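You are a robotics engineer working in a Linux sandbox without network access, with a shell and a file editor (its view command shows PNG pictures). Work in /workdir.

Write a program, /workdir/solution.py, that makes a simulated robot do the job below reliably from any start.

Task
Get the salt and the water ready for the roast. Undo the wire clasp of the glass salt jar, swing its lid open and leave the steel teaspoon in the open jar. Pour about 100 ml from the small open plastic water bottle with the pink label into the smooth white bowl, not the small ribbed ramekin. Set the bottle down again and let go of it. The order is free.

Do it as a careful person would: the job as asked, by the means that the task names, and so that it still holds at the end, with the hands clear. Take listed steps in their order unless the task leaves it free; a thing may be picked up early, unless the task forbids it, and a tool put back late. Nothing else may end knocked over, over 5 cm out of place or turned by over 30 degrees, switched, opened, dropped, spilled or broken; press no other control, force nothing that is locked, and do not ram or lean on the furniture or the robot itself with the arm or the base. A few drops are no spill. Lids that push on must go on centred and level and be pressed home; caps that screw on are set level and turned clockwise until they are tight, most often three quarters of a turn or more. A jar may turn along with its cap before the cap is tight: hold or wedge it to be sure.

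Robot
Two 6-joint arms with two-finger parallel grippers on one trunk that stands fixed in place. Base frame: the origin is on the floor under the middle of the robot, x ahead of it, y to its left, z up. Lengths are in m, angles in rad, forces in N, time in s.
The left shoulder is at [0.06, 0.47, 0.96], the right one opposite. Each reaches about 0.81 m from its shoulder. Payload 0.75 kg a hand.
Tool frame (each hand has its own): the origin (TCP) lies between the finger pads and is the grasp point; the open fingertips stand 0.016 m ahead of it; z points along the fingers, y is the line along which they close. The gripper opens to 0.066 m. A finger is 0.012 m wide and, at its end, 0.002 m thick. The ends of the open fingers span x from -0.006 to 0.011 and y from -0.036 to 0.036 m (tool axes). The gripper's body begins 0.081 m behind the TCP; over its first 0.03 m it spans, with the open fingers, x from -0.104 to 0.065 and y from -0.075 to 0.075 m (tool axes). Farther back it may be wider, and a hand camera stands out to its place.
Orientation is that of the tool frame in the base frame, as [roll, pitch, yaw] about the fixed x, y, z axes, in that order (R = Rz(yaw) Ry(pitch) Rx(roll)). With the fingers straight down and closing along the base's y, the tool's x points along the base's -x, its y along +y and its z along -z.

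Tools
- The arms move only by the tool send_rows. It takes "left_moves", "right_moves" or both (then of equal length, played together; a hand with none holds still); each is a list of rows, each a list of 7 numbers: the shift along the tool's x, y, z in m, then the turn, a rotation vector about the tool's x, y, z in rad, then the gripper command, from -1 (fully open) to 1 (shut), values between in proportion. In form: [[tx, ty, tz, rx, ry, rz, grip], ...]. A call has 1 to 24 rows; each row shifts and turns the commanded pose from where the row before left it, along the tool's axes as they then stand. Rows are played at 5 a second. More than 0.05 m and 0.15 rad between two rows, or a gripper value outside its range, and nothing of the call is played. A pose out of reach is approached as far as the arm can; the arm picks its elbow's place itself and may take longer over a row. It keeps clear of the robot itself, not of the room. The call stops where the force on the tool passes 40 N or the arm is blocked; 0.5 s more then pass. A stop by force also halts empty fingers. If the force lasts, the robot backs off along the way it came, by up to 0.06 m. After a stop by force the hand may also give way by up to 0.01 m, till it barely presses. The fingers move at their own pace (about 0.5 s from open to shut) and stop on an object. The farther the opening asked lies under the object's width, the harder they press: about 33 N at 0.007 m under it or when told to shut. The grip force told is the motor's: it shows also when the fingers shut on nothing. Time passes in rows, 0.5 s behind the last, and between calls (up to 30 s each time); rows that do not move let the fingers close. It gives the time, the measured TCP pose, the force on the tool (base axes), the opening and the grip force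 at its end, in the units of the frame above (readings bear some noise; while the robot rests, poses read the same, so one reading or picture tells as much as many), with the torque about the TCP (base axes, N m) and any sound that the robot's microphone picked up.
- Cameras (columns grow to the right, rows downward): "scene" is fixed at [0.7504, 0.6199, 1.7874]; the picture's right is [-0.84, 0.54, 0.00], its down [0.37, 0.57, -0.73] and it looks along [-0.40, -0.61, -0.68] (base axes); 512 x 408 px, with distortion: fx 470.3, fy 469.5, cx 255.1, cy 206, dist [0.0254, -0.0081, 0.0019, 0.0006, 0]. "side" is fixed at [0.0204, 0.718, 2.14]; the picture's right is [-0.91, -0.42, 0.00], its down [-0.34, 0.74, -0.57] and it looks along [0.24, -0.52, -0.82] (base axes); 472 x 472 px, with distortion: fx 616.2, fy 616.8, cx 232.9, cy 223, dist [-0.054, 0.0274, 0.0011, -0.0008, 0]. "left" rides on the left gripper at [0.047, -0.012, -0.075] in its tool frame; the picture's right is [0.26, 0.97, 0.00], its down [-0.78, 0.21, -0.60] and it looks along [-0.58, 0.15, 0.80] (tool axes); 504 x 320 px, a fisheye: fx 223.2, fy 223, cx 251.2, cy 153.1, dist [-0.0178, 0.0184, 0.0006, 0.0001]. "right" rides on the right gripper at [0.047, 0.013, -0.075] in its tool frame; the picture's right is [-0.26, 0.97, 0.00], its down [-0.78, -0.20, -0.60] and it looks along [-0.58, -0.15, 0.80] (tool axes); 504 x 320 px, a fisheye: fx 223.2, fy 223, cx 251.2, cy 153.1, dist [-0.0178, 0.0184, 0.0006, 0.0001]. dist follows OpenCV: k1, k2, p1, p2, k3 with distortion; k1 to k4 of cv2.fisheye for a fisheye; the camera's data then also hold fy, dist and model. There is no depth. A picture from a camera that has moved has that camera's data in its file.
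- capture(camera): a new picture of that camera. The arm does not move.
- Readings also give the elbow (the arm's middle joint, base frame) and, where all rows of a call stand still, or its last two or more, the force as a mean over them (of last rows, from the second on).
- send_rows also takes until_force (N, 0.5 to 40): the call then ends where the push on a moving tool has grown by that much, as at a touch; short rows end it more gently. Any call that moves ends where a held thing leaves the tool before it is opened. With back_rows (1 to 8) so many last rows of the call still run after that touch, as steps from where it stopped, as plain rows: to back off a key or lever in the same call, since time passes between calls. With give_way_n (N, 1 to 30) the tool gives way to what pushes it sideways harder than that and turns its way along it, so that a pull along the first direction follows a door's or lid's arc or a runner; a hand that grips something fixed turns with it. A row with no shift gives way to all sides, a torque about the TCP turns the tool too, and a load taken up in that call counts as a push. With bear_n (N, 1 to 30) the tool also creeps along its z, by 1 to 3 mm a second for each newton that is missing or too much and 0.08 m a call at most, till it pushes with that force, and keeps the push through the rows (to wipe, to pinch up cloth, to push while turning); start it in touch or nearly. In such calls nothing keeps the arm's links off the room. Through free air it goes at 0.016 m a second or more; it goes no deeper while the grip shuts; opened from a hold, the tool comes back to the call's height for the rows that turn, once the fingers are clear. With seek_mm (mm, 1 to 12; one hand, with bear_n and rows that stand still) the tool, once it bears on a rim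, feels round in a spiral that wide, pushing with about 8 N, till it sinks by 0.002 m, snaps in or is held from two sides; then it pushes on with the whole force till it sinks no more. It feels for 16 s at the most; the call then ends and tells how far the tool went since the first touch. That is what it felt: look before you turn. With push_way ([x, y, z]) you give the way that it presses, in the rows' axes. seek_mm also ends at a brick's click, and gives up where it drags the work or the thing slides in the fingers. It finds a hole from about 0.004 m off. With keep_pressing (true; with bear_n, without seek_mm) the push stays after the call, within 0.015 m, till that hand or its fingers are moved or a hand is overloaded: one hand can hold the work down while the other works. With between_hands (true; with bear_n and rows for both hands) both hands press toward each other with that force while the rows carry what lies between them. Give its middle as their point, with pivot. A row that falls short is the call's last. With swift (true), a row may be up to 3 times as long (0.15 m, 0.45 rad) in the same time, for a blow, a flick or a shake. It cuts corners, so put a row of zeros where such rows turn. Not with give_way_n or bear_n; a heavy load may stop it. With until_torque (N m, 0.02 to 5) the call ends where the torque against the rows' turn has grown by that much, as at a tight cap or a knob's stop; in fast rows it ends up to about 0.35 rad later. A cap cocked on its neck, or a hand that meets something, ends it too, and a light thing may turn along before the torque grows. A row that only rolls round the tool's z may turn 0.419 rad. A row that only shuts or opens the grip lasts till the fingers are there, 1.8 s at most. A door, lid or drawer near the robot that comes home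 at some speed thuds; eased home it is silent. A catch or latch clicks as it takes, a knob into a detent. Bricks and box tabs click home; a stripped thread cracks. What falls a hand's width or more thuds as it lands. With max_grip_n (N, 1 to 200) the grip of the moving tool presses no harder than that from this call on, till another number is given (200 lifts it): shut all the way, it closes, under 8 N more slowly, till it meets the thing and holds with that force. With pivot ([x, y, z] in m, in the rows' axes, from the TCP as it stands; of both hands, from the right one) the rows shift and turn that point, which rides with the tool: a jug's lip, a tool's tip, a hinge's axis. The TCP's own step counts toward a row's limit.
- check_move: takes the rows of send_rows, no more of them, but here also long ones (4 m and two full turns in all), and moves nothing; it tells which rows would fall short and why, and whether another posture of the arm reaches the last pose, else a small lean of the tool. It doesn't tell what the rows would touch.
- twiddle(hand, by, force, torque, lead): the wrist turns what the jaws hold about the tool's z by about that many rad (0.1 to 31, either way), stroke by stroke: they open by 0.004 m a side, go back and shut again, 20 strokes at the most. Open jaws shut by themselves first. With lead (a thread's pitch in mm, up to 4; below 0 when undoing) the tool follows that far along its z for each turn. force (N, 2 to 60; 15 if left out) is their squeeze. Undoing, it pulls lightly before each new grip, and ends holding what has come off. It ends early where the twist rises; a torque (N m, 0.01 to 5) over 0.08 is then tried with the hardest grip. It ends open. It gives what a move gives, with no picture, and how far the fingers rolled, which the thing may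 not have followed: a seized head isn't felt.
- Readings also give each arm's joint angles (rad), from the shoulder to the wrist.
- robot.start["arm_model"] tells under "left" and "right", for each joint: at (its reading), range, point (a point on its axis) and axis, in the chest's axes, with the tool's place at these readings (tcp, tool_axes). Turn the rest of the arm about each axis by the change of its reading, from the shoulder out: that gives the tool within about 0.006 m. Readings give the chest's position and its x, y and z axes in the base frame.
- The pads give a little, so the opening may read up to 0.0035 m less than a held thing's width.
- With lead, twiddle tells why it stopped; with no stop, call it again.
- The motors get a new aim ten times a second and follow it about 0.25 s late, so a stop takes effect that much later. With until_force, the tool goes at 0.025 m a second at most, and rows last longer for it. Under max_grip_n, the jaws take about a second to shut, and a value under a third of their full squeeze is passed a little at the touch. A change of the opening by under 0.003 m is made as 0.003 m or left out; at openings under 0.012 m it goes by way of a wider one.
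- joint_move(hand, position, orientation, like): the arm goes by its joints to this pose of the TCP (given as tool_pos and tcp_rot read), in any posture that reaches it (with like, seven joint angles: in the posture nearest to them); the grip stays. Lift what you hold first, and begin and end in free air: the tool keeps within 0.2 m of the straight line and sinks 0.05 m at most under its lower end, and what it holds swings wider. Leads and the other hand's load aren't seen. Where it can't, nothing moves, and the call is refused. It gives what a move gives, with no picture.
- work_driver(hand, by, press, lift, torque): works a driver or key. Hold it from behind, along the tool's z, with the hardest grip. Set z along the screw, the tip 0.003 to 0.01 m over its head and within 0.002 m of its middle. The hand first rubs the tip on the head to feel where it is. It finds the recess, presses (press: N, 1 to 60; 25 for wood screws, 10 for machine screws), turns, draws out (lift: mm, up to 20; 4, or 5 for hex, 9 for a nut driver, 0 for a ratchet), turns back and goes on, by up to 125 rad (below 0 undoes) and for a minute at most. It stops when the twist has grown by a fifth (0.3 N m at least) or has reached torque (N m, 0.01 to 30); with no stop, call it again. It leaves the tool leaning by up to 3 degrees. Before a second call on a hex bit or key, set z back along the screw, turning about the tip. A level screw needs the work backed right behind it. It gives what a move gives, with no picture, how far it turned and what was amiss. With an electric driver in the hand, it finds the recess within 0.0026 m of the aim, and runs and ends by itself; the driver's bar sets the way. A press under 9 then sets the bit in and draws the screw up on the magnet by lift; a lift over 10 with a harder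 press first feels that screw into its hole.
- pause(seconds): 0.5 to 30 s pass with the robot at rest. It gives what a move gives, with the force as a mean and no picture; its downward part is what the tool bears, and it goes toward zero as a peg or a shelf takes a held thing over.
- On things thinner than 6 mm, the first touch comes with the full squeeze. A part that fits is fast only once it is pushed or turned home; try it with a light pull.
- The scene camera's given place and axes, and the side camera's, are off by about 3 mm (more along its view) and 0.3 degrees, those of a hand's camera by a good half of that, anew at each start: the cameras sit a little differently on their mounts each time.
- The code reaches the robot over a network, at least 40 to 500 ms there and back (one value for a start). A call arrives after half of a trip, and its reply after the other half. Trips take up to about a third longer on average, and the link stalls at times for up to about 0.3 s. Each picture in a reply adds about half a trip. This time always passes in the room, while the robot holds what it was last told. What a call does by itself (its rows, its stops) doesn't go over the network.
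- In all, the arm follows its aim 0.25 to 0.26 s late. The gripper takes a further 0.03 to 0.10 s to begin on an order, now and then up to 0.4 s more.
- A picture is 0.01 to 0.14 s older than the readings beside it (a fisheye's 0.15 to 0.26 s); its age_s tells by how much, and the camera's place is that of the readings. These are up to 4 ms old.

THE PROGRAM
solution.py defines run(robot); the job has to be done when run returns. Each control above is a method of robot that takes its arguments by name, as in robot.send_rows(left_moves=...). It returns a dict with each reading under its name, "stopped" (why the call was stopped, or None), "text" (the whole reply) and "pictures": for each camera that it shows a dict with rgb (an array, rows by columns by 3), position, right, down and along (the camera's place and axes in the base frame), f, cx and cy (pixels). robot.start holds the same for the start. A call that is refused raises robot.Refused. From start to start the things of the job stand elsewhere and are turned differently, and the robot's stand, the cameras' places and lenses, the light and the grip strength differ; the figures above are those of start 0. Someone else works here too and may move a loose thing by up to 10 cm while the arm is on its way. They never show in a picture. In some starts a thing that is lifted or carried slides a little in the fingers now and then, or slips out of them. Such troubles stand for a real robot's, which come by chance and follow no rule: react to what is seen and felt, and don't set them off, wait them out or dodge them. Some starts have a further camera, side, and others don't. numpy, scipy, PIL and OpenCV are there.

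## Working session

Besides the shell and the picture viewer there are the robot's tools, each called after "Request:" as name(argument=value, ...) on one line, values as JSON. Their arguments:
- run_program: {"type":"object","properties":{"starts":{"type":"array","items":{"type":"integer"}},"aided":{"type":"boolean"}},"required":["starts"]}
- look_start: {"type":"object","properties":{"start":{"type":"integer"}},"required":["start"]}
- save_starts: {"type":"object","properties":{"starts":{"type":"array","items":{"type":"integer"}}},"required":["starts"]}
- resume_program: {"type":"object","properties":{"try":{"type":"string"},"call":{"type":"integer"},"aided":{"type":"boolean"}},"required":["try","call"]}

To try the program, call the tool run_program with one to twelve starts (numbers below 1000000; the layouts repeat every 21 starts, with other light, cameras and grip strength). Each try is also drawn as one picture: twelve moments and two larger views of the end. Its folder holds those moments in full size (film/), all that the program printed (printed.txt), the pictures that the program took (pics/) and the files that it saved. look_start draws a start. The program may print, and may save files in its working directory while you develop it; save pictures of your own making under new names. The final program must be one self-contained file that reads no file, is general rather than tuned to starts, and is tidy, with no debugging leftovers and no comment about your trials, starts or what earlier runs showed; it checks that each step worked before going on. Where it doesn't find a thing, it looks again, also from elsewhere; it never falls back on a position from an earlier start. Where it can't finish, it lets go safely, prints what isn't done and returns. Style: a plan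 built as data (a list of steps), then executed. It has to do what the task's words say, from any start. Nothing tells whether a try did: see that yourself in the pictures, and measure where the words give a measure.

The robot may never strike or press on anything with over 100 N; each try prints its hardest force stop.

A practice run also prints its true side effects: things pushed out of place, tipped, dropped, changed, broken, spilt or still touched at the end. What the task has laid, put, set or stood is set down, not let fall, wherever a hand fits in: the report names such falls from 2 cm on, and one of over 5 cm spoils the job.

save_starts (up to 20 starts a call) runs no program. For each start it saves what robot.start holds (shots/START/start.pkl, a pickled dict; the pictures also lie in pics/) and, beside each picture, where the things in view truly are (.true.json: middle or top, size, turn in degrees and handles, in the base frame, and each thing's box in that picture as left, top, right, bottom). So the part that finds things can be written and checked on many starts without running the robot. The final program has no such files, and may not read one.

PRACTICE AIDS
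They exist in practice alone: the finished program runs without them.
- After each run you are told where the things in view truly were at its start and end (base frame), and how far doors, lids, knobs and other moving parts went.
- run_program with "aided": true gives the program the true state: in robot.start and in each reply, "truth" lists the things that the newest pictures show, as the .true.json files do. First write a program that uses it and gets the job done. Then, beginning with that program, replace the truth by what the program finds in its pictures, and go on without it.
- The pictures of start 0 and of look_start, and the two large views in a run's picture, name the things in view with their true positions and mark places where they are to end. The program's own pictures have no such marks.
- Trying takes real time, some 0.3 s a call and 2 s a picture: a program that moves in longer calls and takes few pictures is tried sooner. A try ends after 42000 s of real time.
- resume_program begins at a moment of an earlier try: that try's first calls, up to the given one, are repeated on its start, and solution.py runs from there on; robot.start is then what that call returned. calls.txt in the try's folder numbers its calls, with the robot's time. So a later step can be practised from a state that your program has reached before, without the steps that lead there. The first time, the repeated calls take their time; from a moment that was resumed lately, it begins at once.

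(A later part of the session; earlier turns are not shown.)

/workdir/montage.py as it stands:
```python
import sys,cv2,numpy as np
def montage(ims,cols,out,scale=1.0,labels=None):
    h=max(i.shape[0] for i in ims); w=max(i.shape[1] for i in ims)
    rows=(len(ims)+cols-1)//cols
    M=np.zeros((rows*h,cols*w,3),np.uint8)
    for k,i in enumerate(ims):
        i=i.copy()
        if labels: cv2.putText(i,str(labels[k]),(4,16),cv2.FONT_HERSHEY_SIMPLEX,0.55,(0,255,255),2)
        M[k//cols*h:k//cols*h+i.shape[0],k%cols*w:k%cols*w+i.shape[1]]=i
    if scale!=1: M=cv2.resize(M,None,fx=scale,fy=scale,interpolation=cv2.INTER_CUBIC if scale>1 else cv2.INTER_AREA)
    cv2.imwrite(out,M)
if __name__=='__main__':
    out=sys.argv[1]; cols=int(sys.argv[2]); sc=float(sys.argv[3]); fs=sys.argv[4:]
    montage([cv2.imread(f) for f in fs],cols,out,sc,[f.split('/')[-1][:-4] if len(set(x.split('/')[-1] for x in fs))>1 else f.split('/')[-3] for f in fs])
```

View /workdir/v/a.png

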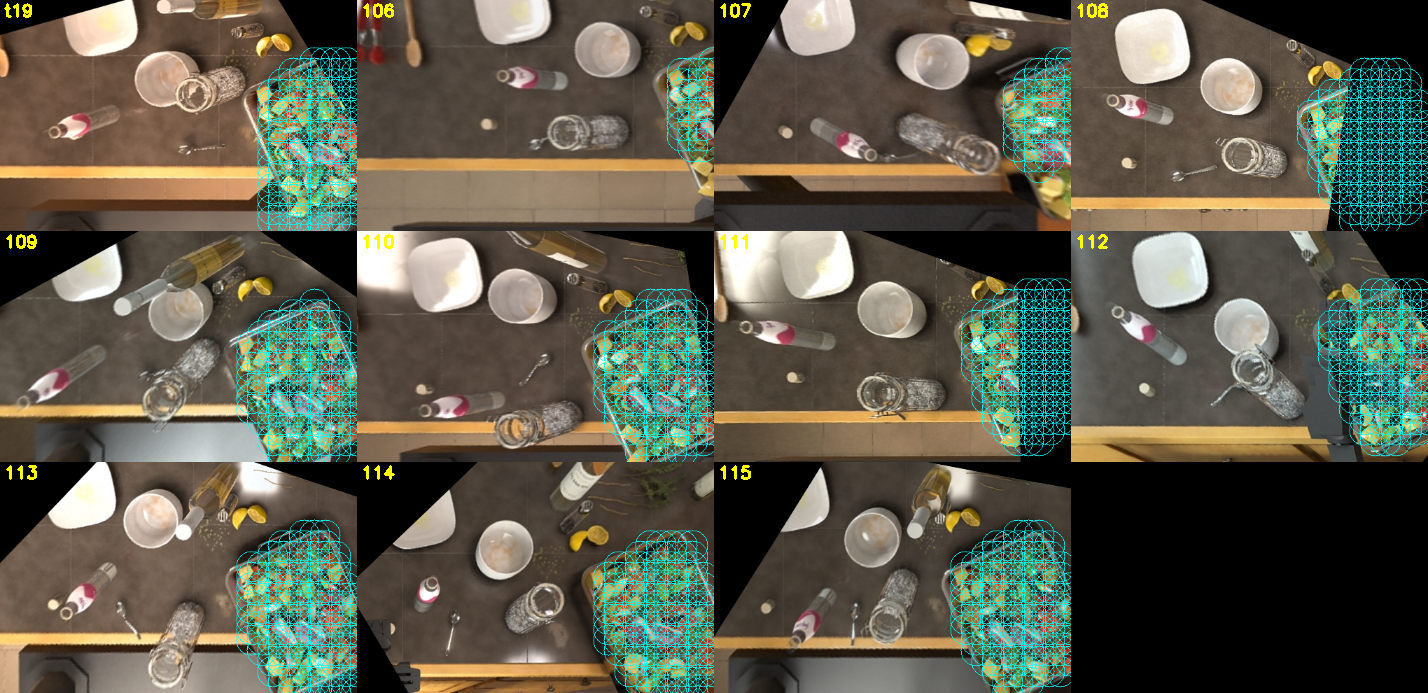

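```bash
cd /workdir; ls; ls src runs; cat mk.sh; cat src/a_geom.py
```

```text
dv.py
e1.py
e10.py
e11.py
e12.py
e2.py
e3.py
e4.py
e5.py
e6.py
e7.py
e8.py
e9.py
lay.py
lib0.py
mk.sh
montage.py
o1.txt
o2.txt
pics
recal.py
runs
sfm.py
shots
solution.py
src
start0
t1.py
t10.py
t11.py
t2.py
t3.py
t4.py
t5.py
t6.py
t7.py
t8.py
tools_list.py
v
zoom.py
runs:
003_start0
004_start0
004_start4
005_start0
006_start0
007_start0
008_start0
009_start0
010_start0
011_start0
012_start0
013_start14
014_start14
015_start19
016_start105
016_start106
016_start107
016_start108
016_start109
016_start110
016_start111
016_start112
016_start113
016_start114
016_start115
016_start116

src:
a_geom.py
b_arm.py
c_calib.py
d_room.py
dev.py
e_find.py
#!/bin/bash
# usage: mk.sh exp.py [last module letter] -> solution.py from src modules + dev helpers + experiment
cat src/[a-${2:-d}]_*.py src/dev.py $1 > solution.py
"""Open the salt jar, stand the teaspoon in it and pour 100 ml of water into the white bowl."""
import functools
import itertools

import cv2
import numpy as np
from scipy import ndimage
from scipy.optimize import least_squares
from scipy.spatial.transform import Rotation

# ---------------------------------------------------------------- geometry

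UP = np.array([0.0, 0.0, 1.0])
TABLE = 0.89


def unit(v):
    v = np.asarray(v, float)
    return v / np.linalg.norm(v, axis=-1, keepdims=True)


def rot(vector):
    return Rotation.from_rotvec(vector).as_matrix()


def rotvec(matrix):
    return Rotation.from_matrix(matrix).as_rotvec()


def rot_y(a):
    c, s = np.cos(a), np.sin(a)
    return np.array([[c, 0, s], [0, 1, 0], [-s, 0, c]])


def rot_z(a):
    c, s = np.cos(a), np.sin(a)
    return np.array([[c, -s, 0], [s, c, 0], [0, 0, 1]])


def heading(a):
    return np.stack([np.cos(a), np.sin(a), np.zeros_like(a)], -1)


def bearing(v):
    return np.arctan2(v[..., 1], v[..., 0])


def wrap(a):
    return (a + np.pi) % (2 * np.pi) - np.pi


def at_height(xy, z):
    return np.array([xy[0], xy[1], z])


def tilted(azimuth, tilt, roll=0.0):
    """Tool axes with the fingers tilted from straight down toward the azimuth, then rolled."""
    return rot_z(azimuth) @ rot_y(np.pi - tilt) @ rot_z(roll)


def climb(score, start, reach, n=7, rounds=4):
    """The best guess near start and its score, sought on ever finer grids. score takes many guesses."""
    best, reach = np.array(start, float), np.array(reach, float)
    grid = np.array(list(itertools.product(np.linspace(-1, 1, n), repeat=len(best))))
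    for _ in range(rounds):
        guesses = best + grid * reach
        values = score(guesses)
        best, reach = guesses[values.argmax()], reach * 2 / (n - 1)
    return best, values.max()


def circle(centre, radius, z, n=48):
    return at_height(centre, z) + radius * heading(np.arange(n) * 2 * np.pi / n)


# ---------------------------------------------------------------- kinematics
# Joints: waist, shoulder, elbow, forearm roll, wrist pitch, wrist roll, signed as on the right arm.

SHOULDER = {"left": np.array([0.06, 0.47, 0.96]), "right": np.array([0.06, -0.47, 0.96])}
JOINT_SIGN = {"left": np.array([-1, 1, 1, -1, 1, -1]), "right": np.ones(6)}
UPPER_ARM, FOREARM, HAND, UPPER_ARM_KINK = 0.3058, 0.3, 0.2, 0.1959
JOINT_LOW = np.array([-3.054, -1.815, 0.035, -3.054, -1.832, -3.054])
JOINT_HIGH = np.array([3.054, 1.221, 3.106, 3.054, 2.199, 3.054])


def links(side, q):
    """Elbow, wrist, TCP and tool axes at the joint angles q."""
    waist = rot_z(q[0])
    elbow = SHOULDER[side] + UPPER_ARM * waist @ rot_y(q[1] + UPPER_ARM_KINK)[:, 2]
    forearm = waist @ rot_y(q[1] + q[2])
    wrist = elbow + FOREARM * forearm[:, 2]
    axes = forearm @ rot_z(q[3]) @ rot_y(q[4]) @ rot_z(q[5])
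    return elbow, wrist, wrist + HAND * axes[:, 2], axes


def forward(side, q):
    return links(side, q)[2:]


def postures(side, p, axes, margin=0.0):
    """All joint angles, at least margin inside their ranges, that put the tool at this pose."""
    w = p - HAND * axes[:, 2] - SHOULDER[side]
    d = np.linalg.norm(w)
    if not 0.1 < d < UPPER_ARM + FOREARM:
        return []
    waist, lean = bearing(w), np.arctan2(np.hypot(w[0], w[1]), w[2])
    upper = lean - np.arccos((UPPER_ARM**2 + d * d - FOREARM**2) / (2 * UPPER_ARM * d))
    lower = lean + np.arccos((FOREARM**2 + d * d - UPPER_ARM**2) / (2 * FOREARM * d))
    m = (rot_z(waist) @ rot_y(lower)).T @ axes
    shoulder = upper - UPPER_ARM_KINK
    found = [np.array([waist, shoulder, lower - shoulder, np.arctan2(s * m[1, 2], s * m[0, 2]),
                       s * np.arccos(np.clip(m[2, 2], -1, 1)), np.arctan2(s * m[2, 1], -s * m[2, 0])])
             for s in (1, -1)]
    return [q for q in found if (q > JOINT_LOW + margin).all() and (q < JOINT_HIGH - margin).all()]


def posture_near(side, p, axes, like, margin=0.0):
    return min(postures(side, p, axes, margin), key=lambda q: np.abs(q - like).sum(), default=None)


# ---------------------------------------------------------------- cameras

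def pick(image, pixels, outside=0.0):
    """The image's values between its pixels."""
    return ndimage.map_coordinates(image, [pixels[..., 1], pixels[..., 0]], np.float32, order=1, cval=outside)


def blur(image, sigma):
    return cv2.GaussianBlur(image, (0, 0), sigma)


class View:
    """One picture with its lens and the place that it was taken from."""

    def __init__(self, picture, name, joints=None):
        self.name, self.joints, self.rgb = name, joints, np.asarray(picture["rgb"])
        u, _, vt = np.linalg.svd(np.column_stack([picture[k] for k in ("right", "down", "along")]))
        self.told = np.array(picture["position"], float), u @ vt
        self.p, self.axes = self.told
        self.fisheye = picture.get("model") == "fisheye"
        self.focus = np.array([picture["f"], picture.get("fy", picture["f"])], float)
        self.centre = np.array([picture["cx"], picture["cy"]], float)
        self.dist = np.array(picture.get("dist", np.zeros(5)), float)
        self.free = np.ones(self.rgb.shape[:2], np.uint8)

    def shade(self):
        """Brightness on a log scale, on which contrasts do not depend on the exposure."""
        return np.log(self.rgb.mean(2, dtype=np.float32) + 15)

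    def _stretch(self, angle):
        return np.polyval([*self.dist[3::-1], 1.0], angle * angle)

    def project(self, points):
        v = (np.asarray(points, float) - self.p) @ self.axes
        if self.fisheye:
            r = np.hypot(v[..., 0], v[..., 1]) + 1e-12
            angle = np.minimum(np.arctan2(r, v[..., 2]), 1.6)
            return v[..., :2] * (angle * self._stretch(angle) / r)[..., None] * self.focus + self.centre
        x, y = (np.clip(v[..., i] / np.maximum(v[..., 2], 1e-6), -1.2, 1.2) for i in (0, 1))
        k1, k2, p1, p2, k3 = self.dist
        r2 = x * x + y * y
        gain = 1 + r2 * (k1 + r2 * (k2 + r2 * k3))
        return np.stack([x * gain + 2 * p1 * x * y + p2 * (r2 + 2 * x * x),
                         y * gain + 2 * p2 * x * y + p1 * (r2 + 2 * y * y)], -1) * self.focus + self.centre

    def sights(self, pixels):
        """Unit rays through the pixels, in the camera's own axes."""
        m = (np.asarray(pixels, float) - self.centre) / self.focus
        if self.fisheye:
            angle = r = np.linalg.norm(m, axis=-1, keepdims=True) + 1e-12
            for _ in range(8):
                angle = r / self._stretch(angle)
            return np.concatenate([m * np.sin(angle) / r, np.cos(angle)], -1)
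        m = cv2.undistortPoints(m.reshape(-1, 1, 2), np.eye(3), self.dist).reshape(m.shape)
        return unit(np.concatenate([m, np.ones_like(m[..., :1])], -1))

    def rays(self, pixels):
        return self.sights(pixels) @ self.axes.T

    def at_level(self, pixels, z):
        rays = self.rays(pixels)
        return self.p + rays * ((z - self.p[2]) / rays[..., 2:])
```

```bash
cd /workdir; cat src/b_arm.py src/c_calib.py
```

```text
# ---------------------------------------------------------------- arms

OPEN, SHUT, WIDEST = -1.0, 1.0, 0.066
HALF_PLAY = np.array([0.002, 0.012, 0.009, 0.003, 0.006, 0.003])  # joint lag that friction causes
SAG = np.array([0.0, 0.007, 0.004, 0.0, 0.003, 0.0])
LONGEST_SWING = np.array([0.8, 0.6, 0.7, 1.0, 0.8, 1.5])


class Trouble(Exception):
    """A step could not be done."""


def opening(gap):
    return float(np.clip(1 - 2 * gap / WIDEST, OPEN, SHUT))


def between(start, end, step, turn):
    """Poses on the straight way from start (left out) to end."""
    (p, a), (goal, b) = start, end
    twist = rotvec(a.T @ b)
    n = max(1, int(np.ceil(max(np.linalg.norm(goal - p) / step, np.linalg.norm(twist) / turn))))
    return [(p + (goal - p) * t, a @ rot(twist * t)) for t in np.arange(1, n + 1) / n]


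class Arm:
    """One arm, steered in true joint angles: its readings plus the offsets that calibration finds."""

    def __init__(self, robot, side):
        self.robot, self.side, self.reply = robot, side, robot.start
        self.offset, self.mount = np.zeros(6), np.zeros(6)
        self.grip = OPEN
        self.way = np.zeros(6)
        self.trim = -SAG
        self.goal = self.readings()
        self.aim = forward(side, self.goal)

    def read(self, name):
        return self.reply[f"{self.side}_{name}"]

    def readings(self):
        """The joint angles as read, sharpened by the finer reading of the tool's pose."""
        q = np.delete(np.array(self.read("joint angles"), float), 2) * JOINT_SIGN[self.side]
        axes = Rotation.from_euler("xyz", self.read("tcp_rot")).as_matrix()
        exact = posture_near(self.side, np.array(self.read("tool_pos"), float), axes, q)
        return q if exact is None or np.abs(exact - q).max() > 0.006 else exact

    def joints(self):
        return self.readings() + self.offset

    def pose(self):
        return forward(self.side, self.joints())

    def target(self):
        """The pose that the arm was last sent to."""
        return forward(self.side, self.goal + self.offset)

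    def _order(self, q):
        """The joint command that brings the arm to q, with friction and sag made up for."""
        step = q - self.offset - self.goal
        self.way = np.where(np.abs(step) > 0.001, np.sign(step), self.way)
        self.goal = q - self.offset
        return np.clip(self.goal + self.trim + self.way * HALF_PLAY, JOINT_LOW + 0.02, JOINT_HIGH - 0.02)

    def _rows(self, q):
        rows = []
        for p, axes in between(self.aim, forward(self.side, self._order(q)), 0.049, 0.148):
            rows.append([*self.aim[1].T @ (p - self.aim[0]), *rotvec(self.aim[1].T @ axes), self.grip])
            self.aim = p, axes
        return rows

    def _stopped(self):
        if self.reply["stopped"]:
            self.goal, self.way = self.readings(), np.zeros(6)
            self.aim = forward(self.side, self.goal + self.trim)
        return self.reply["stopped"]

    def play(self, path, rest=1, **options):
        """Go through true joint angles, about one a row. Returns why it stopped, or None."""
        rows = [row for q in path for row in self._rows(q)]
        rows += [[0.0] * 6 + [self.grip]] * rest
        for part in np.array_split(np.array(rows), -(-len(rows) // 24)):
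            self.reply = self.robot.send_rows(**{f"{self.side}_moves": part.tolist()}, **options)
            if self._stopped():
                return self.reply["stopped"]
        return None

    def path_through(self, poses, step=0.02, turn=0.08):
        q, start, path = self.goal + self.offset, self.target(), []
        for end in poses:
            for p, axes in between(start, end, step, turn):
                last, q = q, posture_near(self.side, p, axes, q)
                if q is None or np.abs(q - last).max() > 0.6:
                    raise Trouble(f"the {self.side} arm cannot follow the way")
                path.append(q)
            start = end
        return path

    def follow(self, poses, step=0.02, turn=0.08, **options):
        return self.play(self.path_through(poses, step, turn), **options)

    def swing(self, q):
        """Go to q by the joints, through free air."""
        start = self.goal + self.offset
        n = int(np.ceil(np.abs((q - start) / LONGEST_SWING).max())) or 1
        for t in np.arange(1, n + 1) / n:
            order = self._order(start + (q - start) * t)
            self.aim = forward(self.side, order)
            self.reply = self.robot.joint_move(
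                hand=self.side, position=self.aim[0].tolist(),
                orientation=Rotation.from_matrix(self.aim[1]).as_euler("xyz").tolist(),
                like=np.insert(order * JOINT_SIGN[self.side], 2, 0.0).tolist())
            if self._stopped():
                raise Trouble(f"the {self.side} arm was stopped on its way: {self.reply['stopped']}")
        self.play([])
        self.learn()

    def learn(self):
        """In free air, take what the arm misses its goal by into the trim."""
        self.trim = np.clip(self.trim + self.goal - self.readings(), -0.08, 0.08)
        self.goal = self.readings()

    def settle(self, p, axes, within=0.0012, tries=4):
        """Close in on a nearby pose in free air."""
        for _ in range(tries):
            self.learn()
            now = self.pose()
            if np.linalg.norm(now[0] - p) < within and np.linalg.norm(rotvec(now[1].T @ axes)) < 0.012:
                break
            self.follow([(p, axes)])
        else:
            self.learn()

    def move(self, p, axes=None, step=0.02, within=0.0012):
        """Go straight to a pose through free air."""
        axes = self.target()[1] if axes is None else axes
        stopped = self.follow([(p, axes)], step)
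        if stopped:
            raise Trouble(f"the {self.side} hand was stopped on its way: {stopped}")
        self.settle(p, axes, within)

    def set_grip(self, grip, rows=3, **options):
        self.grip = grip
        self.play([], rest=rows, **options)
        return self.read("finger_gap")


# ---------------------------------------------------------------- self-calibration

# What the open fingers hide of the right hand's picture, in focal lengths from its centre.
FINGER_SHADOWS = ([(-0.33, -0.19), (-0.25, -0.07), (-0.33, 0.65), (-0.36, 1.2), (-1.6, 1.2), (-1.6, 0.2),
                   (-1.0, 0.12), (-0.72, 0.11)],
                  [(0.27, -0.34), (0.29, -0.19), (0.61, 0.56), (0.8, 1.2), (1.6, 1.2), (1.6, -0.3),
                   (1.0, -0.29), (0.85, -0.25)])
# Corners of an open finger's inner face, in tool axes, and the edges between them.
PAD_CORNERS = np.array([[0.0095, 0.0332, 0.0171], [-0.0008, 0.0323, 0.0147], [-0.0252, 0.0391, -0.0523],
                        [0.0025, 0.0343, -0.0027], [-0.0164, 0.0393, -0.0556], [0.0099, 0.0389, -0.0425],
                        [0.0169, 0.0397, -0.0558], [0.0205, 0.0347, -0.041]])
PAD_EDGES = [(0, 1), (1, 2), (3, 4), (3, 5), (4, 6), (0, 7)]
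OFFSET_SPREAD = np.radians([0.4, 0.4, 0.4, 3.0, 3.0, 3.0])
MOUNT_TURN_SPREAD = np.radians([0.17, 0.17, 0.17])


def mask_hand(view):
    """Leave only what the lens shows beside the open fingers."""
    view.free[:] = 0
    cv2.circle(view.free, tuple(np.int32(view.centre)), int(1.09 * view.focus[0]), 1, -1)
    mirror = [1 if view.name == "right" else -1, 1]
    for outline in FINGER_SHADOWS:
        cv2.fillPoly(view.free, [np.int32(np.array(outline) * mirror * view.focus + view.centre)], 0)


def true_camera(view, offset, mount):
    read_p, read_axes = forward(view.name, view.joints)
    true_p, true_axes = forward(view.name, view.joints + offset)
    change = true_axes @ read_axes.T
    axes = change @ view.told[1]
    return true_p + change @ (view.told[0] - read_p) + true_axes @ mount[:3], axes @ rot(mount[3:])


def mount_shift(views):
    """How far the hand's camera sits from its told place, by where it sees the open fingers."""
    edges = np.mean([np.minimum(np.hypot(*np.gradient(blur(v.shade, 0.8))), 0.15) for v in views], 0)
    outline = np.vstack([np.linspace(PAD_CORNERS[i], PAD_CORNERS[j], 14)[2:-2] for i, j in PAD_EDGES])
    outline = np.vstack([outline, outline * [1, -1, 1]])
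    view = views[0]
    p, axes = forward(view.name, view.joints)
    told = np.mean([(v.told[0] - forward(v.name, v.joints)[0]) @ forward(v.name, v.joints)[1] for v in views], 0)
    view.p, view.axes = p + axes @ told, view.told[1]
    shift = np.zeros(3)
    for soft, reach in ((blur(edges, 2.0), 0.006), (blur(edges, 0.7), 0.0015)):
        shift, _ = climb(lambda s: pick(soft, view.project(p + (outline - s[:, None]) @ axes.T)).mean(1),
                         shift, [reach] * 3, 9, 3)
    return shift


def features(view):
    grey = cv2.cvtColor(view.rgb, cv2.COLOR_RGB2GRAY)
    points, looks = cv2.SIFT_create(1200, contrastThreshold=0.012).detectAndCompute(grey, view.free)
    if len(points) < 20:
        return np.zeros((0, 3)), np.zeros((0, 128))
    return view.sights(np.array([k.pt for k in points]) - 0.25), np.sqrt(looks / looks.sum(1, keepdims=True))


def common_sights(a, b, features_a, features_b):
    """Sights of the same spots in two views."""
    (sights_a, looks_a), (sights_b, looks_b) = features_a, features_b
    if min(len(sights_a), len(sights_b)) == 0:
        return sights_a[:0], sights_b[:0]
    alike = looks_a @ looks_b.T
    planes = unit(np.cross(a.p - b.p, sights_b @ b.axes.T))
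    alike[np.abs(sights_a @ a.axes.T @ planes.T) > 0.2] = 0
    each, best, back = np.arange(len(alike)), alike.argmax(1), alike.argmax(0)
    first = alike[each, best]
    alike[each, best] = 0
    keep = (back[best] == each) & (1 - first < 0.6 * (1 - alike.max(1)))
    return sights_a[keep], sights_b[best[keep]]


def calibrate(arm, views):
    """Find the arm's joint offsets from spots that its camera saw from several places."""
    found = [features(v) for v in views]
    pairs = [(i, j, *common_sights(views[i], views[j], found[i], found[j]))
             for i, j in itertools.combinations(range(len(views)), 2)
             if np.linalg.norm(views[i].p - views[j].p) > 0.03]
    pairs = [(i, j, a[::1 + len(a) // 80], b[::1 + len(a) // 80]) for i, j, a, b in pairs if len(a) >= 12]
    if len(pairs) < 4:
        raise Trouble(f"the {arm.side} camera sees too little to calibrate the arm")
    shift = mount_shift(views)

    def unknowns(x):
        return x[:6] * OFFSET_SPREAD, np.r_[shift, x[6:] * MOUNT_TURN_SPREAD]

    def misses(x):
        cameras = [true_camera(v, *unknowns(x)) for v in views]
        out = []
        for i, j, a, b in pairs:
            line = unit(cameras[i][0] - cameras[j][0])
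            across_a, across_b = np.cross(line, a @ cameras[i][1].T), np.cross(line, b @ cameras[j][1].T)
            size = np.sqrt((across_a**2).sum(1) + (across_b**2).sum(1))
            out.append(np.cross(across_a, across_b) @ line / size)
        return np.concatenate(out)

    def cost(x, scale):
        e = misses(x) / scale
        return np.r_[np.sign(e) * np.sqrt(np.log1p(e * e)) / 3, x]

    x = np.zeros(9)
    for scale in (0.03, 0.01, 0.004, 0.0025):
        x = least_squares(cost, x, args=(scale,), max_nfev=15).x
    arm.offset, arm.mount = unknowns(x)
    for view in views:
        view.p, view.axes = true_camera(view, arm.offset, arm.mount)
    return np.median(np.abs(misses(x)))
```

```bash
cd /workdir; cat src/d_room.py src/e_find.py src/dev.py dv.py
```

```text
# ---------------------------------------------------------------- keeping clear of things

# Balls (x, y, z, radius) in tool axes that cover the hand, and one finger from its pad outward.
HAND_BALLS = np.array([[-0.082, 0, -0.105, 0.03], [-0.045, 0, -0.118, 0.022], [0.047, 0, -0.082, 0.024],
                       [0.012, 0.058, -0.085, 0.026], [0.012, -0.058, -0.085, 0.026],
                       [0.012, 0.025, -0.09, 0.03], [0.012, -0.025, -0.09, 0.03],
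                       [0, 0, -0.12, 0.034], [0, 0, -0.16, 0.034], [0, 0, -0.2, 0.042]])
FINGER_BALLS = np.array([[0.008, 0.012, -0.05, 0.021], [0.006, 0.007, -0.025, 0.014],
                         [0.005, 0.003, -0.005, 0.009], [0.004, 0.001, 0.011, 0.006]])
FINGERTIP = np.array([0.004, 0.0, 0.016])
NOTHING = np.zeros((0, 4))
BACK_ROW = 0.79  # tall things stand beyond this x
EYE = np.array([0.0474, 0.0, -0.0757])


def placed(balls, p, axes):
    return np.column_stack([p + balls[:, :3] @ axes.T, balls[:, 3]])


def finger_balls(gap):
    one = FINGER_BALLS + [0, gap / 2, 0, 0]
    return np.vstack([one, one * [1, -1, 1, 1]])


def roomy(q):
    """How far the wrist is from its straight posture, in which the hand cannot be steered finely."""
    return abs(q[4])


class Room:
    """What stands on the counter, each thing as upright posts (x, y, radius, top)."""

    def __init__(self):
        self.posts = {}

    def gaps(self, balls, skip=()):
        """The least room between the balls and anything but the skipped things."""
        posts = np.vstack([NOTHING, *(p for name, p in self.posts.items() if name not in skip)])
        aside = np.hypot(balls[:, None, 0] - posts[:, 0], balls[:, None, 1] - posts[:, 1]) - posts[:, 2]
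        above = balls[:, None, 2] - posts[:, 3]
        apart = np.hypot(np.maximum(aside, 0), np.maximum(above, 0)) + np.minimum(np.maximum(aside, above), 0)
        apart = np.minimum(apart.min(1, initial=1.0), BACK_ROW - balls[:, 0])
        if "counter" not in skip:
            apart = np.minimum(apart, balls[:, 2] - TABLE)
        return (apart - balls[:, 3]).min()

    def clearance(self, side, q, gap=WIDEST, load=NOTHING, touch=()):
        """The arm's least room. Its fingers and its load may touch the things named."""
        elbow, wrist, p, axes = links(side, q)
        forearm = np.column_stack([np.linspace(elbow, wrist, 7)[:-1], np.full(6, 0.036)])
        body = np.vstack([forearm, placed(HAND_BALLS, p, axes)])
        ends = placed(np.vstack([finger_balls(gap), load]), p, axes)
        return min(self.gaps(body), self.gaps(ends, touch)) if touch else self.gaps(np.vstack([body, ends]))

    def route(self, side, start, goal, gap=WIDEST, load=NOTHING, upright=None):
        """Postures to swing through from start to goal. upright is a tool direction to keep pointing up."""
        ends = [self.clearance(side, q, gap, load) for q in (start, goal)]

        def free(a, b):
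            for q in np.linspace(a, b, 2 + int(np.abs((b - a) / LONGEST_SWING).max() * 16)):
                need = min(0.03, *(room - 0.003 + 0.02 * np.abs(q - end).max() for room, end in zip(ends, (start, goal))))
                if self.clearance(side, q, gap, load) < need:
                    return False
                if upright is not None and (forward(side, q)[1] @ upright)[2] < 0.6:
                    return False
            return True

        def raised(q, by):
            lift = np.array([0, -by, 0, 0, 0.5 * by * np.cos(q[3]) * (upright is not None), 0])
            return np.clip(q + lift, JOINT_LOW + 0.05, JOINT_HIGH - 0.05)

        for first, second in sorted(itertools.product((0, 0.12, 0.25, 0.45, 0.7), repeat=2), key=sum):
            way = [start, *([raised(start, first)] if first else []), *([raised(goal, second)] if second else []), goal]
            if all(free(a, b) for a, b in zip(way, way[1:])):
                return way[1:]
        raise Trouble(f"the {side} arm has no free way to where it is needed")

    def viewpoint(self, side, like, target, distance, elevation, azimuth):
        """A posture that shows the target between the open fingers, from about that direction."""
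        sight = np.array([-np.sin(0.72), 0, np.cos(0.72)])
        options = []
        for turn, drop, roll in itertools.product(np.radians([0, 20, -20, 45, -45, 75, -75]),
                                                  np.radians([0, 12, -12, 25, 40]), np.radians(range(-180, 180, 30))):
            height = min(elevation - drop, np.pi / 2)
            axes = tilted(azimuth + turn + np.pi, np.pi / 2 - height, roll) @ rot_y(0.72)
            p = target - axes @ (EYE + distance * sight)
            options += [(abs(turn) * np.cos(elevation) + abs(drop) + 0.04 * np.abs(q - like).sum(), q)
                        for q in postures(side, p, axes, 0.08) if roomy(q) > 0.15]
        return next((q for _, q in sorted(options, key=lambda o: o[0]) if self.clearance(side, q) > 0.025), None)


# ---------------------------------------------------------------- finding things on the counter

CELL = 0.002
GRID = np.stack(np.meshgrid(np.arange(0.2, 0.86, CELL), np.arange(-0.5, 0.52, CELL), indexing="ij"), -1)
BOWL_RADIUS, BOWL_TOP = 0.077, TABLE + 0.069
LID_RING, LID_RING_Z = (0.0355, 0.0435), TABLE + 0.15


def pinkness(view):
    r, g, b = np.moveaxis(blur(view.rgb.astype(np.float32), 0.6), -1, 0)
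    return np.clip(np.minimum(r - g, 2.5 * (b - g)) / (r + 25) / 0.3, 0, 1)


def colourfulness(view):
    """High on red and green, low on grey, wood and the pink label."""
    r, g, b = np.moveaxis(view.rgb.astype(np.float32), -1, 0)
    return np.clip(np.maximum(r - 1.7 * np.maximum(g, 1.5 * b), np.minimum(g - 0.85 * r, g - 1.6 * b)) / 15, 0, 1)


def from_above(view, image, z):
    """The image laid on the level z, and where it shows anything."""
    u = view.project(np.dstack([GRID, np.full(GRID.shape[:2], z)])).astype(np.float32)
    seen = cv2.remap(view.free, u, None, cv2.INTER_NEAREST)
    return cv2.remap(image, u, None, cv2.INTER_LINEAR), cv2.erode(seen, np.ones((5, 5))).astype(np.float32)


def ring_kernel(radius, width=0.0015):
    span = np.arange(-int(radius / CELL) - 4, int(radius / CELL) + 5) * CELL
    x, y = np.meshgrid(span, span, indexing="ij")
    r = np.hypot(x, y) + 1e-9
    weight = np.exp(-0.5 * ((r - radius) / width) ** 2)
    return weight / weight.sum(), x / r, y / r


def rim_votes(flat, seen, radius):
    """For each cell, the share of a circle round it that is brighter inside than outside."""
    slope = np.stack(np.gradient(blur(flat, 0.7)))
    slope *= seen / (np.hypot(*slope) + 0.04)
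    weight, x, y = ring_kernel(radius)
    return -cv2.filter2D(slope[0], -1, weight * x) - cv2.filter2D(slope[1], -1, weight * y)


def jar_votes(view):
    flat, seen = from_above(view, view.shade, LID_RING_Z)
    outer, inner = rim_votes(flat, seen, LID_RING[1]), -rim_votes(flat, seen, LID_RING[0])
    return np.minimum(outer, inner) + (outer + inner) / 4, seen


def bowl_votes(view):
    flat, seen = from_above(view, view.shade, BOWL_TOP)
    red, blue = (from_above(view, view.rgb[..., i].astype(np.float32), BOWL_TOP)[0] for i in (0, 2))
    white = seen * (flat > np.median(view.shade[view.free > 0]) + 0.1) * (blue > 0.7 * red)
    inside = cv2.filter2D(white.astype(np.float32), -1, ring_kernel(BOWL_RADIUS - 0.012, 0.004)[0])
    return rim_votes(flat, seen, BOWL_RADIUS) * inside**2 * 2, seen


def bottle_votes(view):
    pink, seen = from_above(view, pinkness(view), TABLE + 0.093)
    busy = from_above(view, colourfulness(view), TABLE + 0.093)[0]
    around = cv2.filter2D(busy + pink, -1, ring_kernel(0.07, 0.012)[0])
    return blur(pink * seen, 0.014 / CELL) - 2 * around, seen


def best_cell(values, near=None, within=0.15):
    if near is not None:
        values = np.where(np.linalg.norm(GRID - near[:2], axis=-1) < within, values, -1.0)
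    cell = np.unravel_index(values.argmax(), values.shape)
    return GRID[cell], values[cell]


def pooled(views, votes):
    """The votes of all views. Each camera's map may lie a little off the others'."""
    total = weights = 0
    for name in {v.name for v in views}:
        maps = np.array([votes(v) for v in views if v.name == name])
        count = maps[:, 1].sum(0)
        mean = (maps[:, 0] * maps[:, 1]).sum(0) / np.maximum(count, 1)
        loose = cv2.dilate(mean, cv2.getStructuringElement(cv2.MORPH_ELLIPSE, (11, 11)))
        total, weights = total + (0.8 * loose + 0.2 * mean) * np.sqrt(count), weights + np.sqrt(count)
    return total / np.maximum(weights, 0.6 * weights.max())


def tray_posts(views):
    """The roasting tray, known by its vegetables, as posts."""
    def votes(view):
        flat, seen = from_above(view, colourfulness(view), TABLE + 0.07)
        return blur(flat, 0.02 / CELL), seen
    labels, count = ndimage.label(pooled(views, votes) > 0.16)
    if not count:
        return NOTHING
    cells = np.argwhere(labels == np.bincount(labels[labels > 0]).argmax())
    filled = cv2.fillConvexPoly(np.zeros(labels.shape, np.uint8), cv2.convexHull(np.int32(cells[:, ::-1])), 1)
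    spots = GRID[::15, ::15][filled[::15, ::15] > 0]
    return np.column_stack([spots, np.tile([0.045, TABLE + 0.095], (len(spots), 1))])


import pickle, time
np.set_printoptions(precision=4, suppress=True, linewidth=170)
LOG=[]
def thing(rep,name):
    for t in rep.get('truth') or []:
        if t['name']==name: return t
def snap(arm_or_robot,name,tag=''):
    arm=arm_or_robot if isinstance(arm_or_robot,Arm) else None
    robot=arm.robot if arm else arm_or_robot
    rep=robot.capture(camera=name); pic=rep['pictures'][name]
    v=View(pic,name,arm.readings() if arm and name==arm.side else None)
    if v.joints is not None:
        mask_hand(v); v.p,v.axes=true_camera(v,arm.offset,arm.mount)
    v.tag=tag; v.truth=rep.get('truth'); v.gap=arm.read('finger_gap') if arm else None
    LOG.append(v)
    return v
def dump():
    pickle.dump([dict(v.__dict__) for v in LOG],open('views.pkl','wb'))
SURVEY=[((0.30,-0.36,1.18),55,10),((0.42,-0.30,1.18),75,25),((0.40,-0.16,1.18),70,25),((0.33,-0.20,1.23),45,20),((0.32,-0.08,1.18),30,15),((0.20,-0.08,1.20),10,30),((0.20,-0.22,1.17),35,15),((0.22,-0.34,1.22),25,35)]
def survey(arm):
    m=1 if arm.side=='right' else -1; vs=[]
    for p,az,t in SURVEY:
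        q=posture_near(arm.side,np.array(p)*[1,m,1],tilted(np.radians(az)*m,np.radians(t)),arm.joints(),0.03)
        arm.swing(q); vs.append(snap(arm,arm.side,'survey'))
        if VERB: print('miss mrad',((arm.joints()-q)*1e3).round(),'trim',(arm.trim*1e3).round())
    t=time.time(); e=calibrate(arm,vs); print(arm.side,'calib',np.degrees(arm.offset).round(2),(arm.mount*1e3).round(1),'px',e*223,'s',time.time()-t)
    return vs
VERB=False
def show(arm,tag=''):
    p,R=arm.pose(); print(tag,arm.side[0],'t',arm.reply['time'],'p',p,'F',arm.read('contact_force'),'gap',arm.read('finger_gap'),arm.read('grasp_force'),'stop',arm.reply['stopped'],{k:v for k,v in arm.reply.items() if 'sound' in k or 'hear' in k})
def jarstate(rep):
    j,c,l=[thing(rep,n) for n in('salt jar','wire clasp','salt jar lid')]
    return f"jar {j and (j['centre'],j['yaw'],j['tilt'])} clasp {c and c['now']} lid {l and l['now']}"
def look_pose(side,eye,target,az):
    """tool pose that puts the camera at eye with target in the free wedge; az = azimuth of the tool's -x"""
    d=unit(np.array(target)-eye); tilt=np.arccos(-d[2])-np.radians(27)
    R=tilted(az,tilt); return eye-R@np.array([0.0474,0.0123*(1 if side=='right' else -1),-0.0757]),R
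def snd(rep): return [l for l in rep['text'].split('\n') if 'sound' in l or 'hear' in l]
def truth_all(robot):
    return {t['name']:t for t in robot.start['truth']}
def truth_room(T):
    room=Room()
    for n,k,r,top in(('salt jar','jar',.066,1.055),('water bottle','bottle',.03,1.055),('white bowl','bowl',.078,.96)):
        room.posts[k]=np.array([[*T[n]['centre'][:2],r,top]])
    return room
def go(room,arm,q):
    for w in room.route(arm.side,arm.joints(),q): arm.swing(w)
PARK=np.array([0.0,-0.75,1.75,0,1.75,0])
import sys,glob,re
src=''.join(open(f).read() for f in sorted(glob.glob('/workdir/src/[a-y]_*.py')))
exec(compile(src,'src','exec'))
import pickle
from montage import montage
np.set_printoptions(precision=4,suppress=True,linewidth=170)
def load(run):
    out=[]
    for d in pickle.load(open(f'/workdir/runs/{run}/views.pkl','rb')):
        v=View.__new__(View); v.__dict__.update(d); out.append(v)
    return out
def tr(v,name):
    for t in v.truth or []:
        if t['name']==name: return t
def virtual(v,target,size=0.2,px=400,up=UP):
    """upright perspective crop around target; returns image and a projector"""
    z=unit(target-v.p); x=unit(np.cross(z,up)); y=np.cross(z,x); d=np.linalg.norm(target-v.p)
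    g=(np.arange(px)-px/2+.5)*size/px
    P=target+g[None,:,None]*x+g[:,None,None]*y
    u=v.project(P).astype(np.float32)
    im=cv2.remap(np.ascontiguousarray(v.rgb[...,::-1]),u[...,0],u[...,1],cv2.INTER_CUBIC)
    def pr(X):
        w=np.asarray(X)-v.p; return np.stack([w@x,w@y],-1)/(w@z)[...,None]*d*px/size+px/2-.5
    return im,pr
def poly(im,u,col=(0,255,0),closed=True): cv2.polylines(im,[np.int32(u*16)],closed,col,1,cv2.LINE_AA,4)
def dots(im,u,col=(0,0,255),r=2):
    for p in np.reshape(u,(-1,2)): cv2.circle(im,tuple(np.int32(p*16)),r*16,col,-1,cv2.LINE_AA,4)
import json
def pic(run,i):
    f=glob.glob(f'/workdir/runs/{run}/pics/%03d_*.png'%i)[0]; d=json.load(open(f[:-3]+'json')); d['rgb']=cv2.imread(f)[...,::-1]
    return View(d,f[:-4].split('_')[-1])
def shot(s):
    d=pickle.load(open(f'/workdir/shots/{s}/start.pkl','rb')); return {k:View(p,k) for k,p in d['pictures'].items()},d
RUNS=['015_start19']+['016_start%d'%s for s in range(106,116)]
def truths(V):
    T={}
    for v in V:
        for t in v.truth or []: T[t['name']]=t
    return T
```

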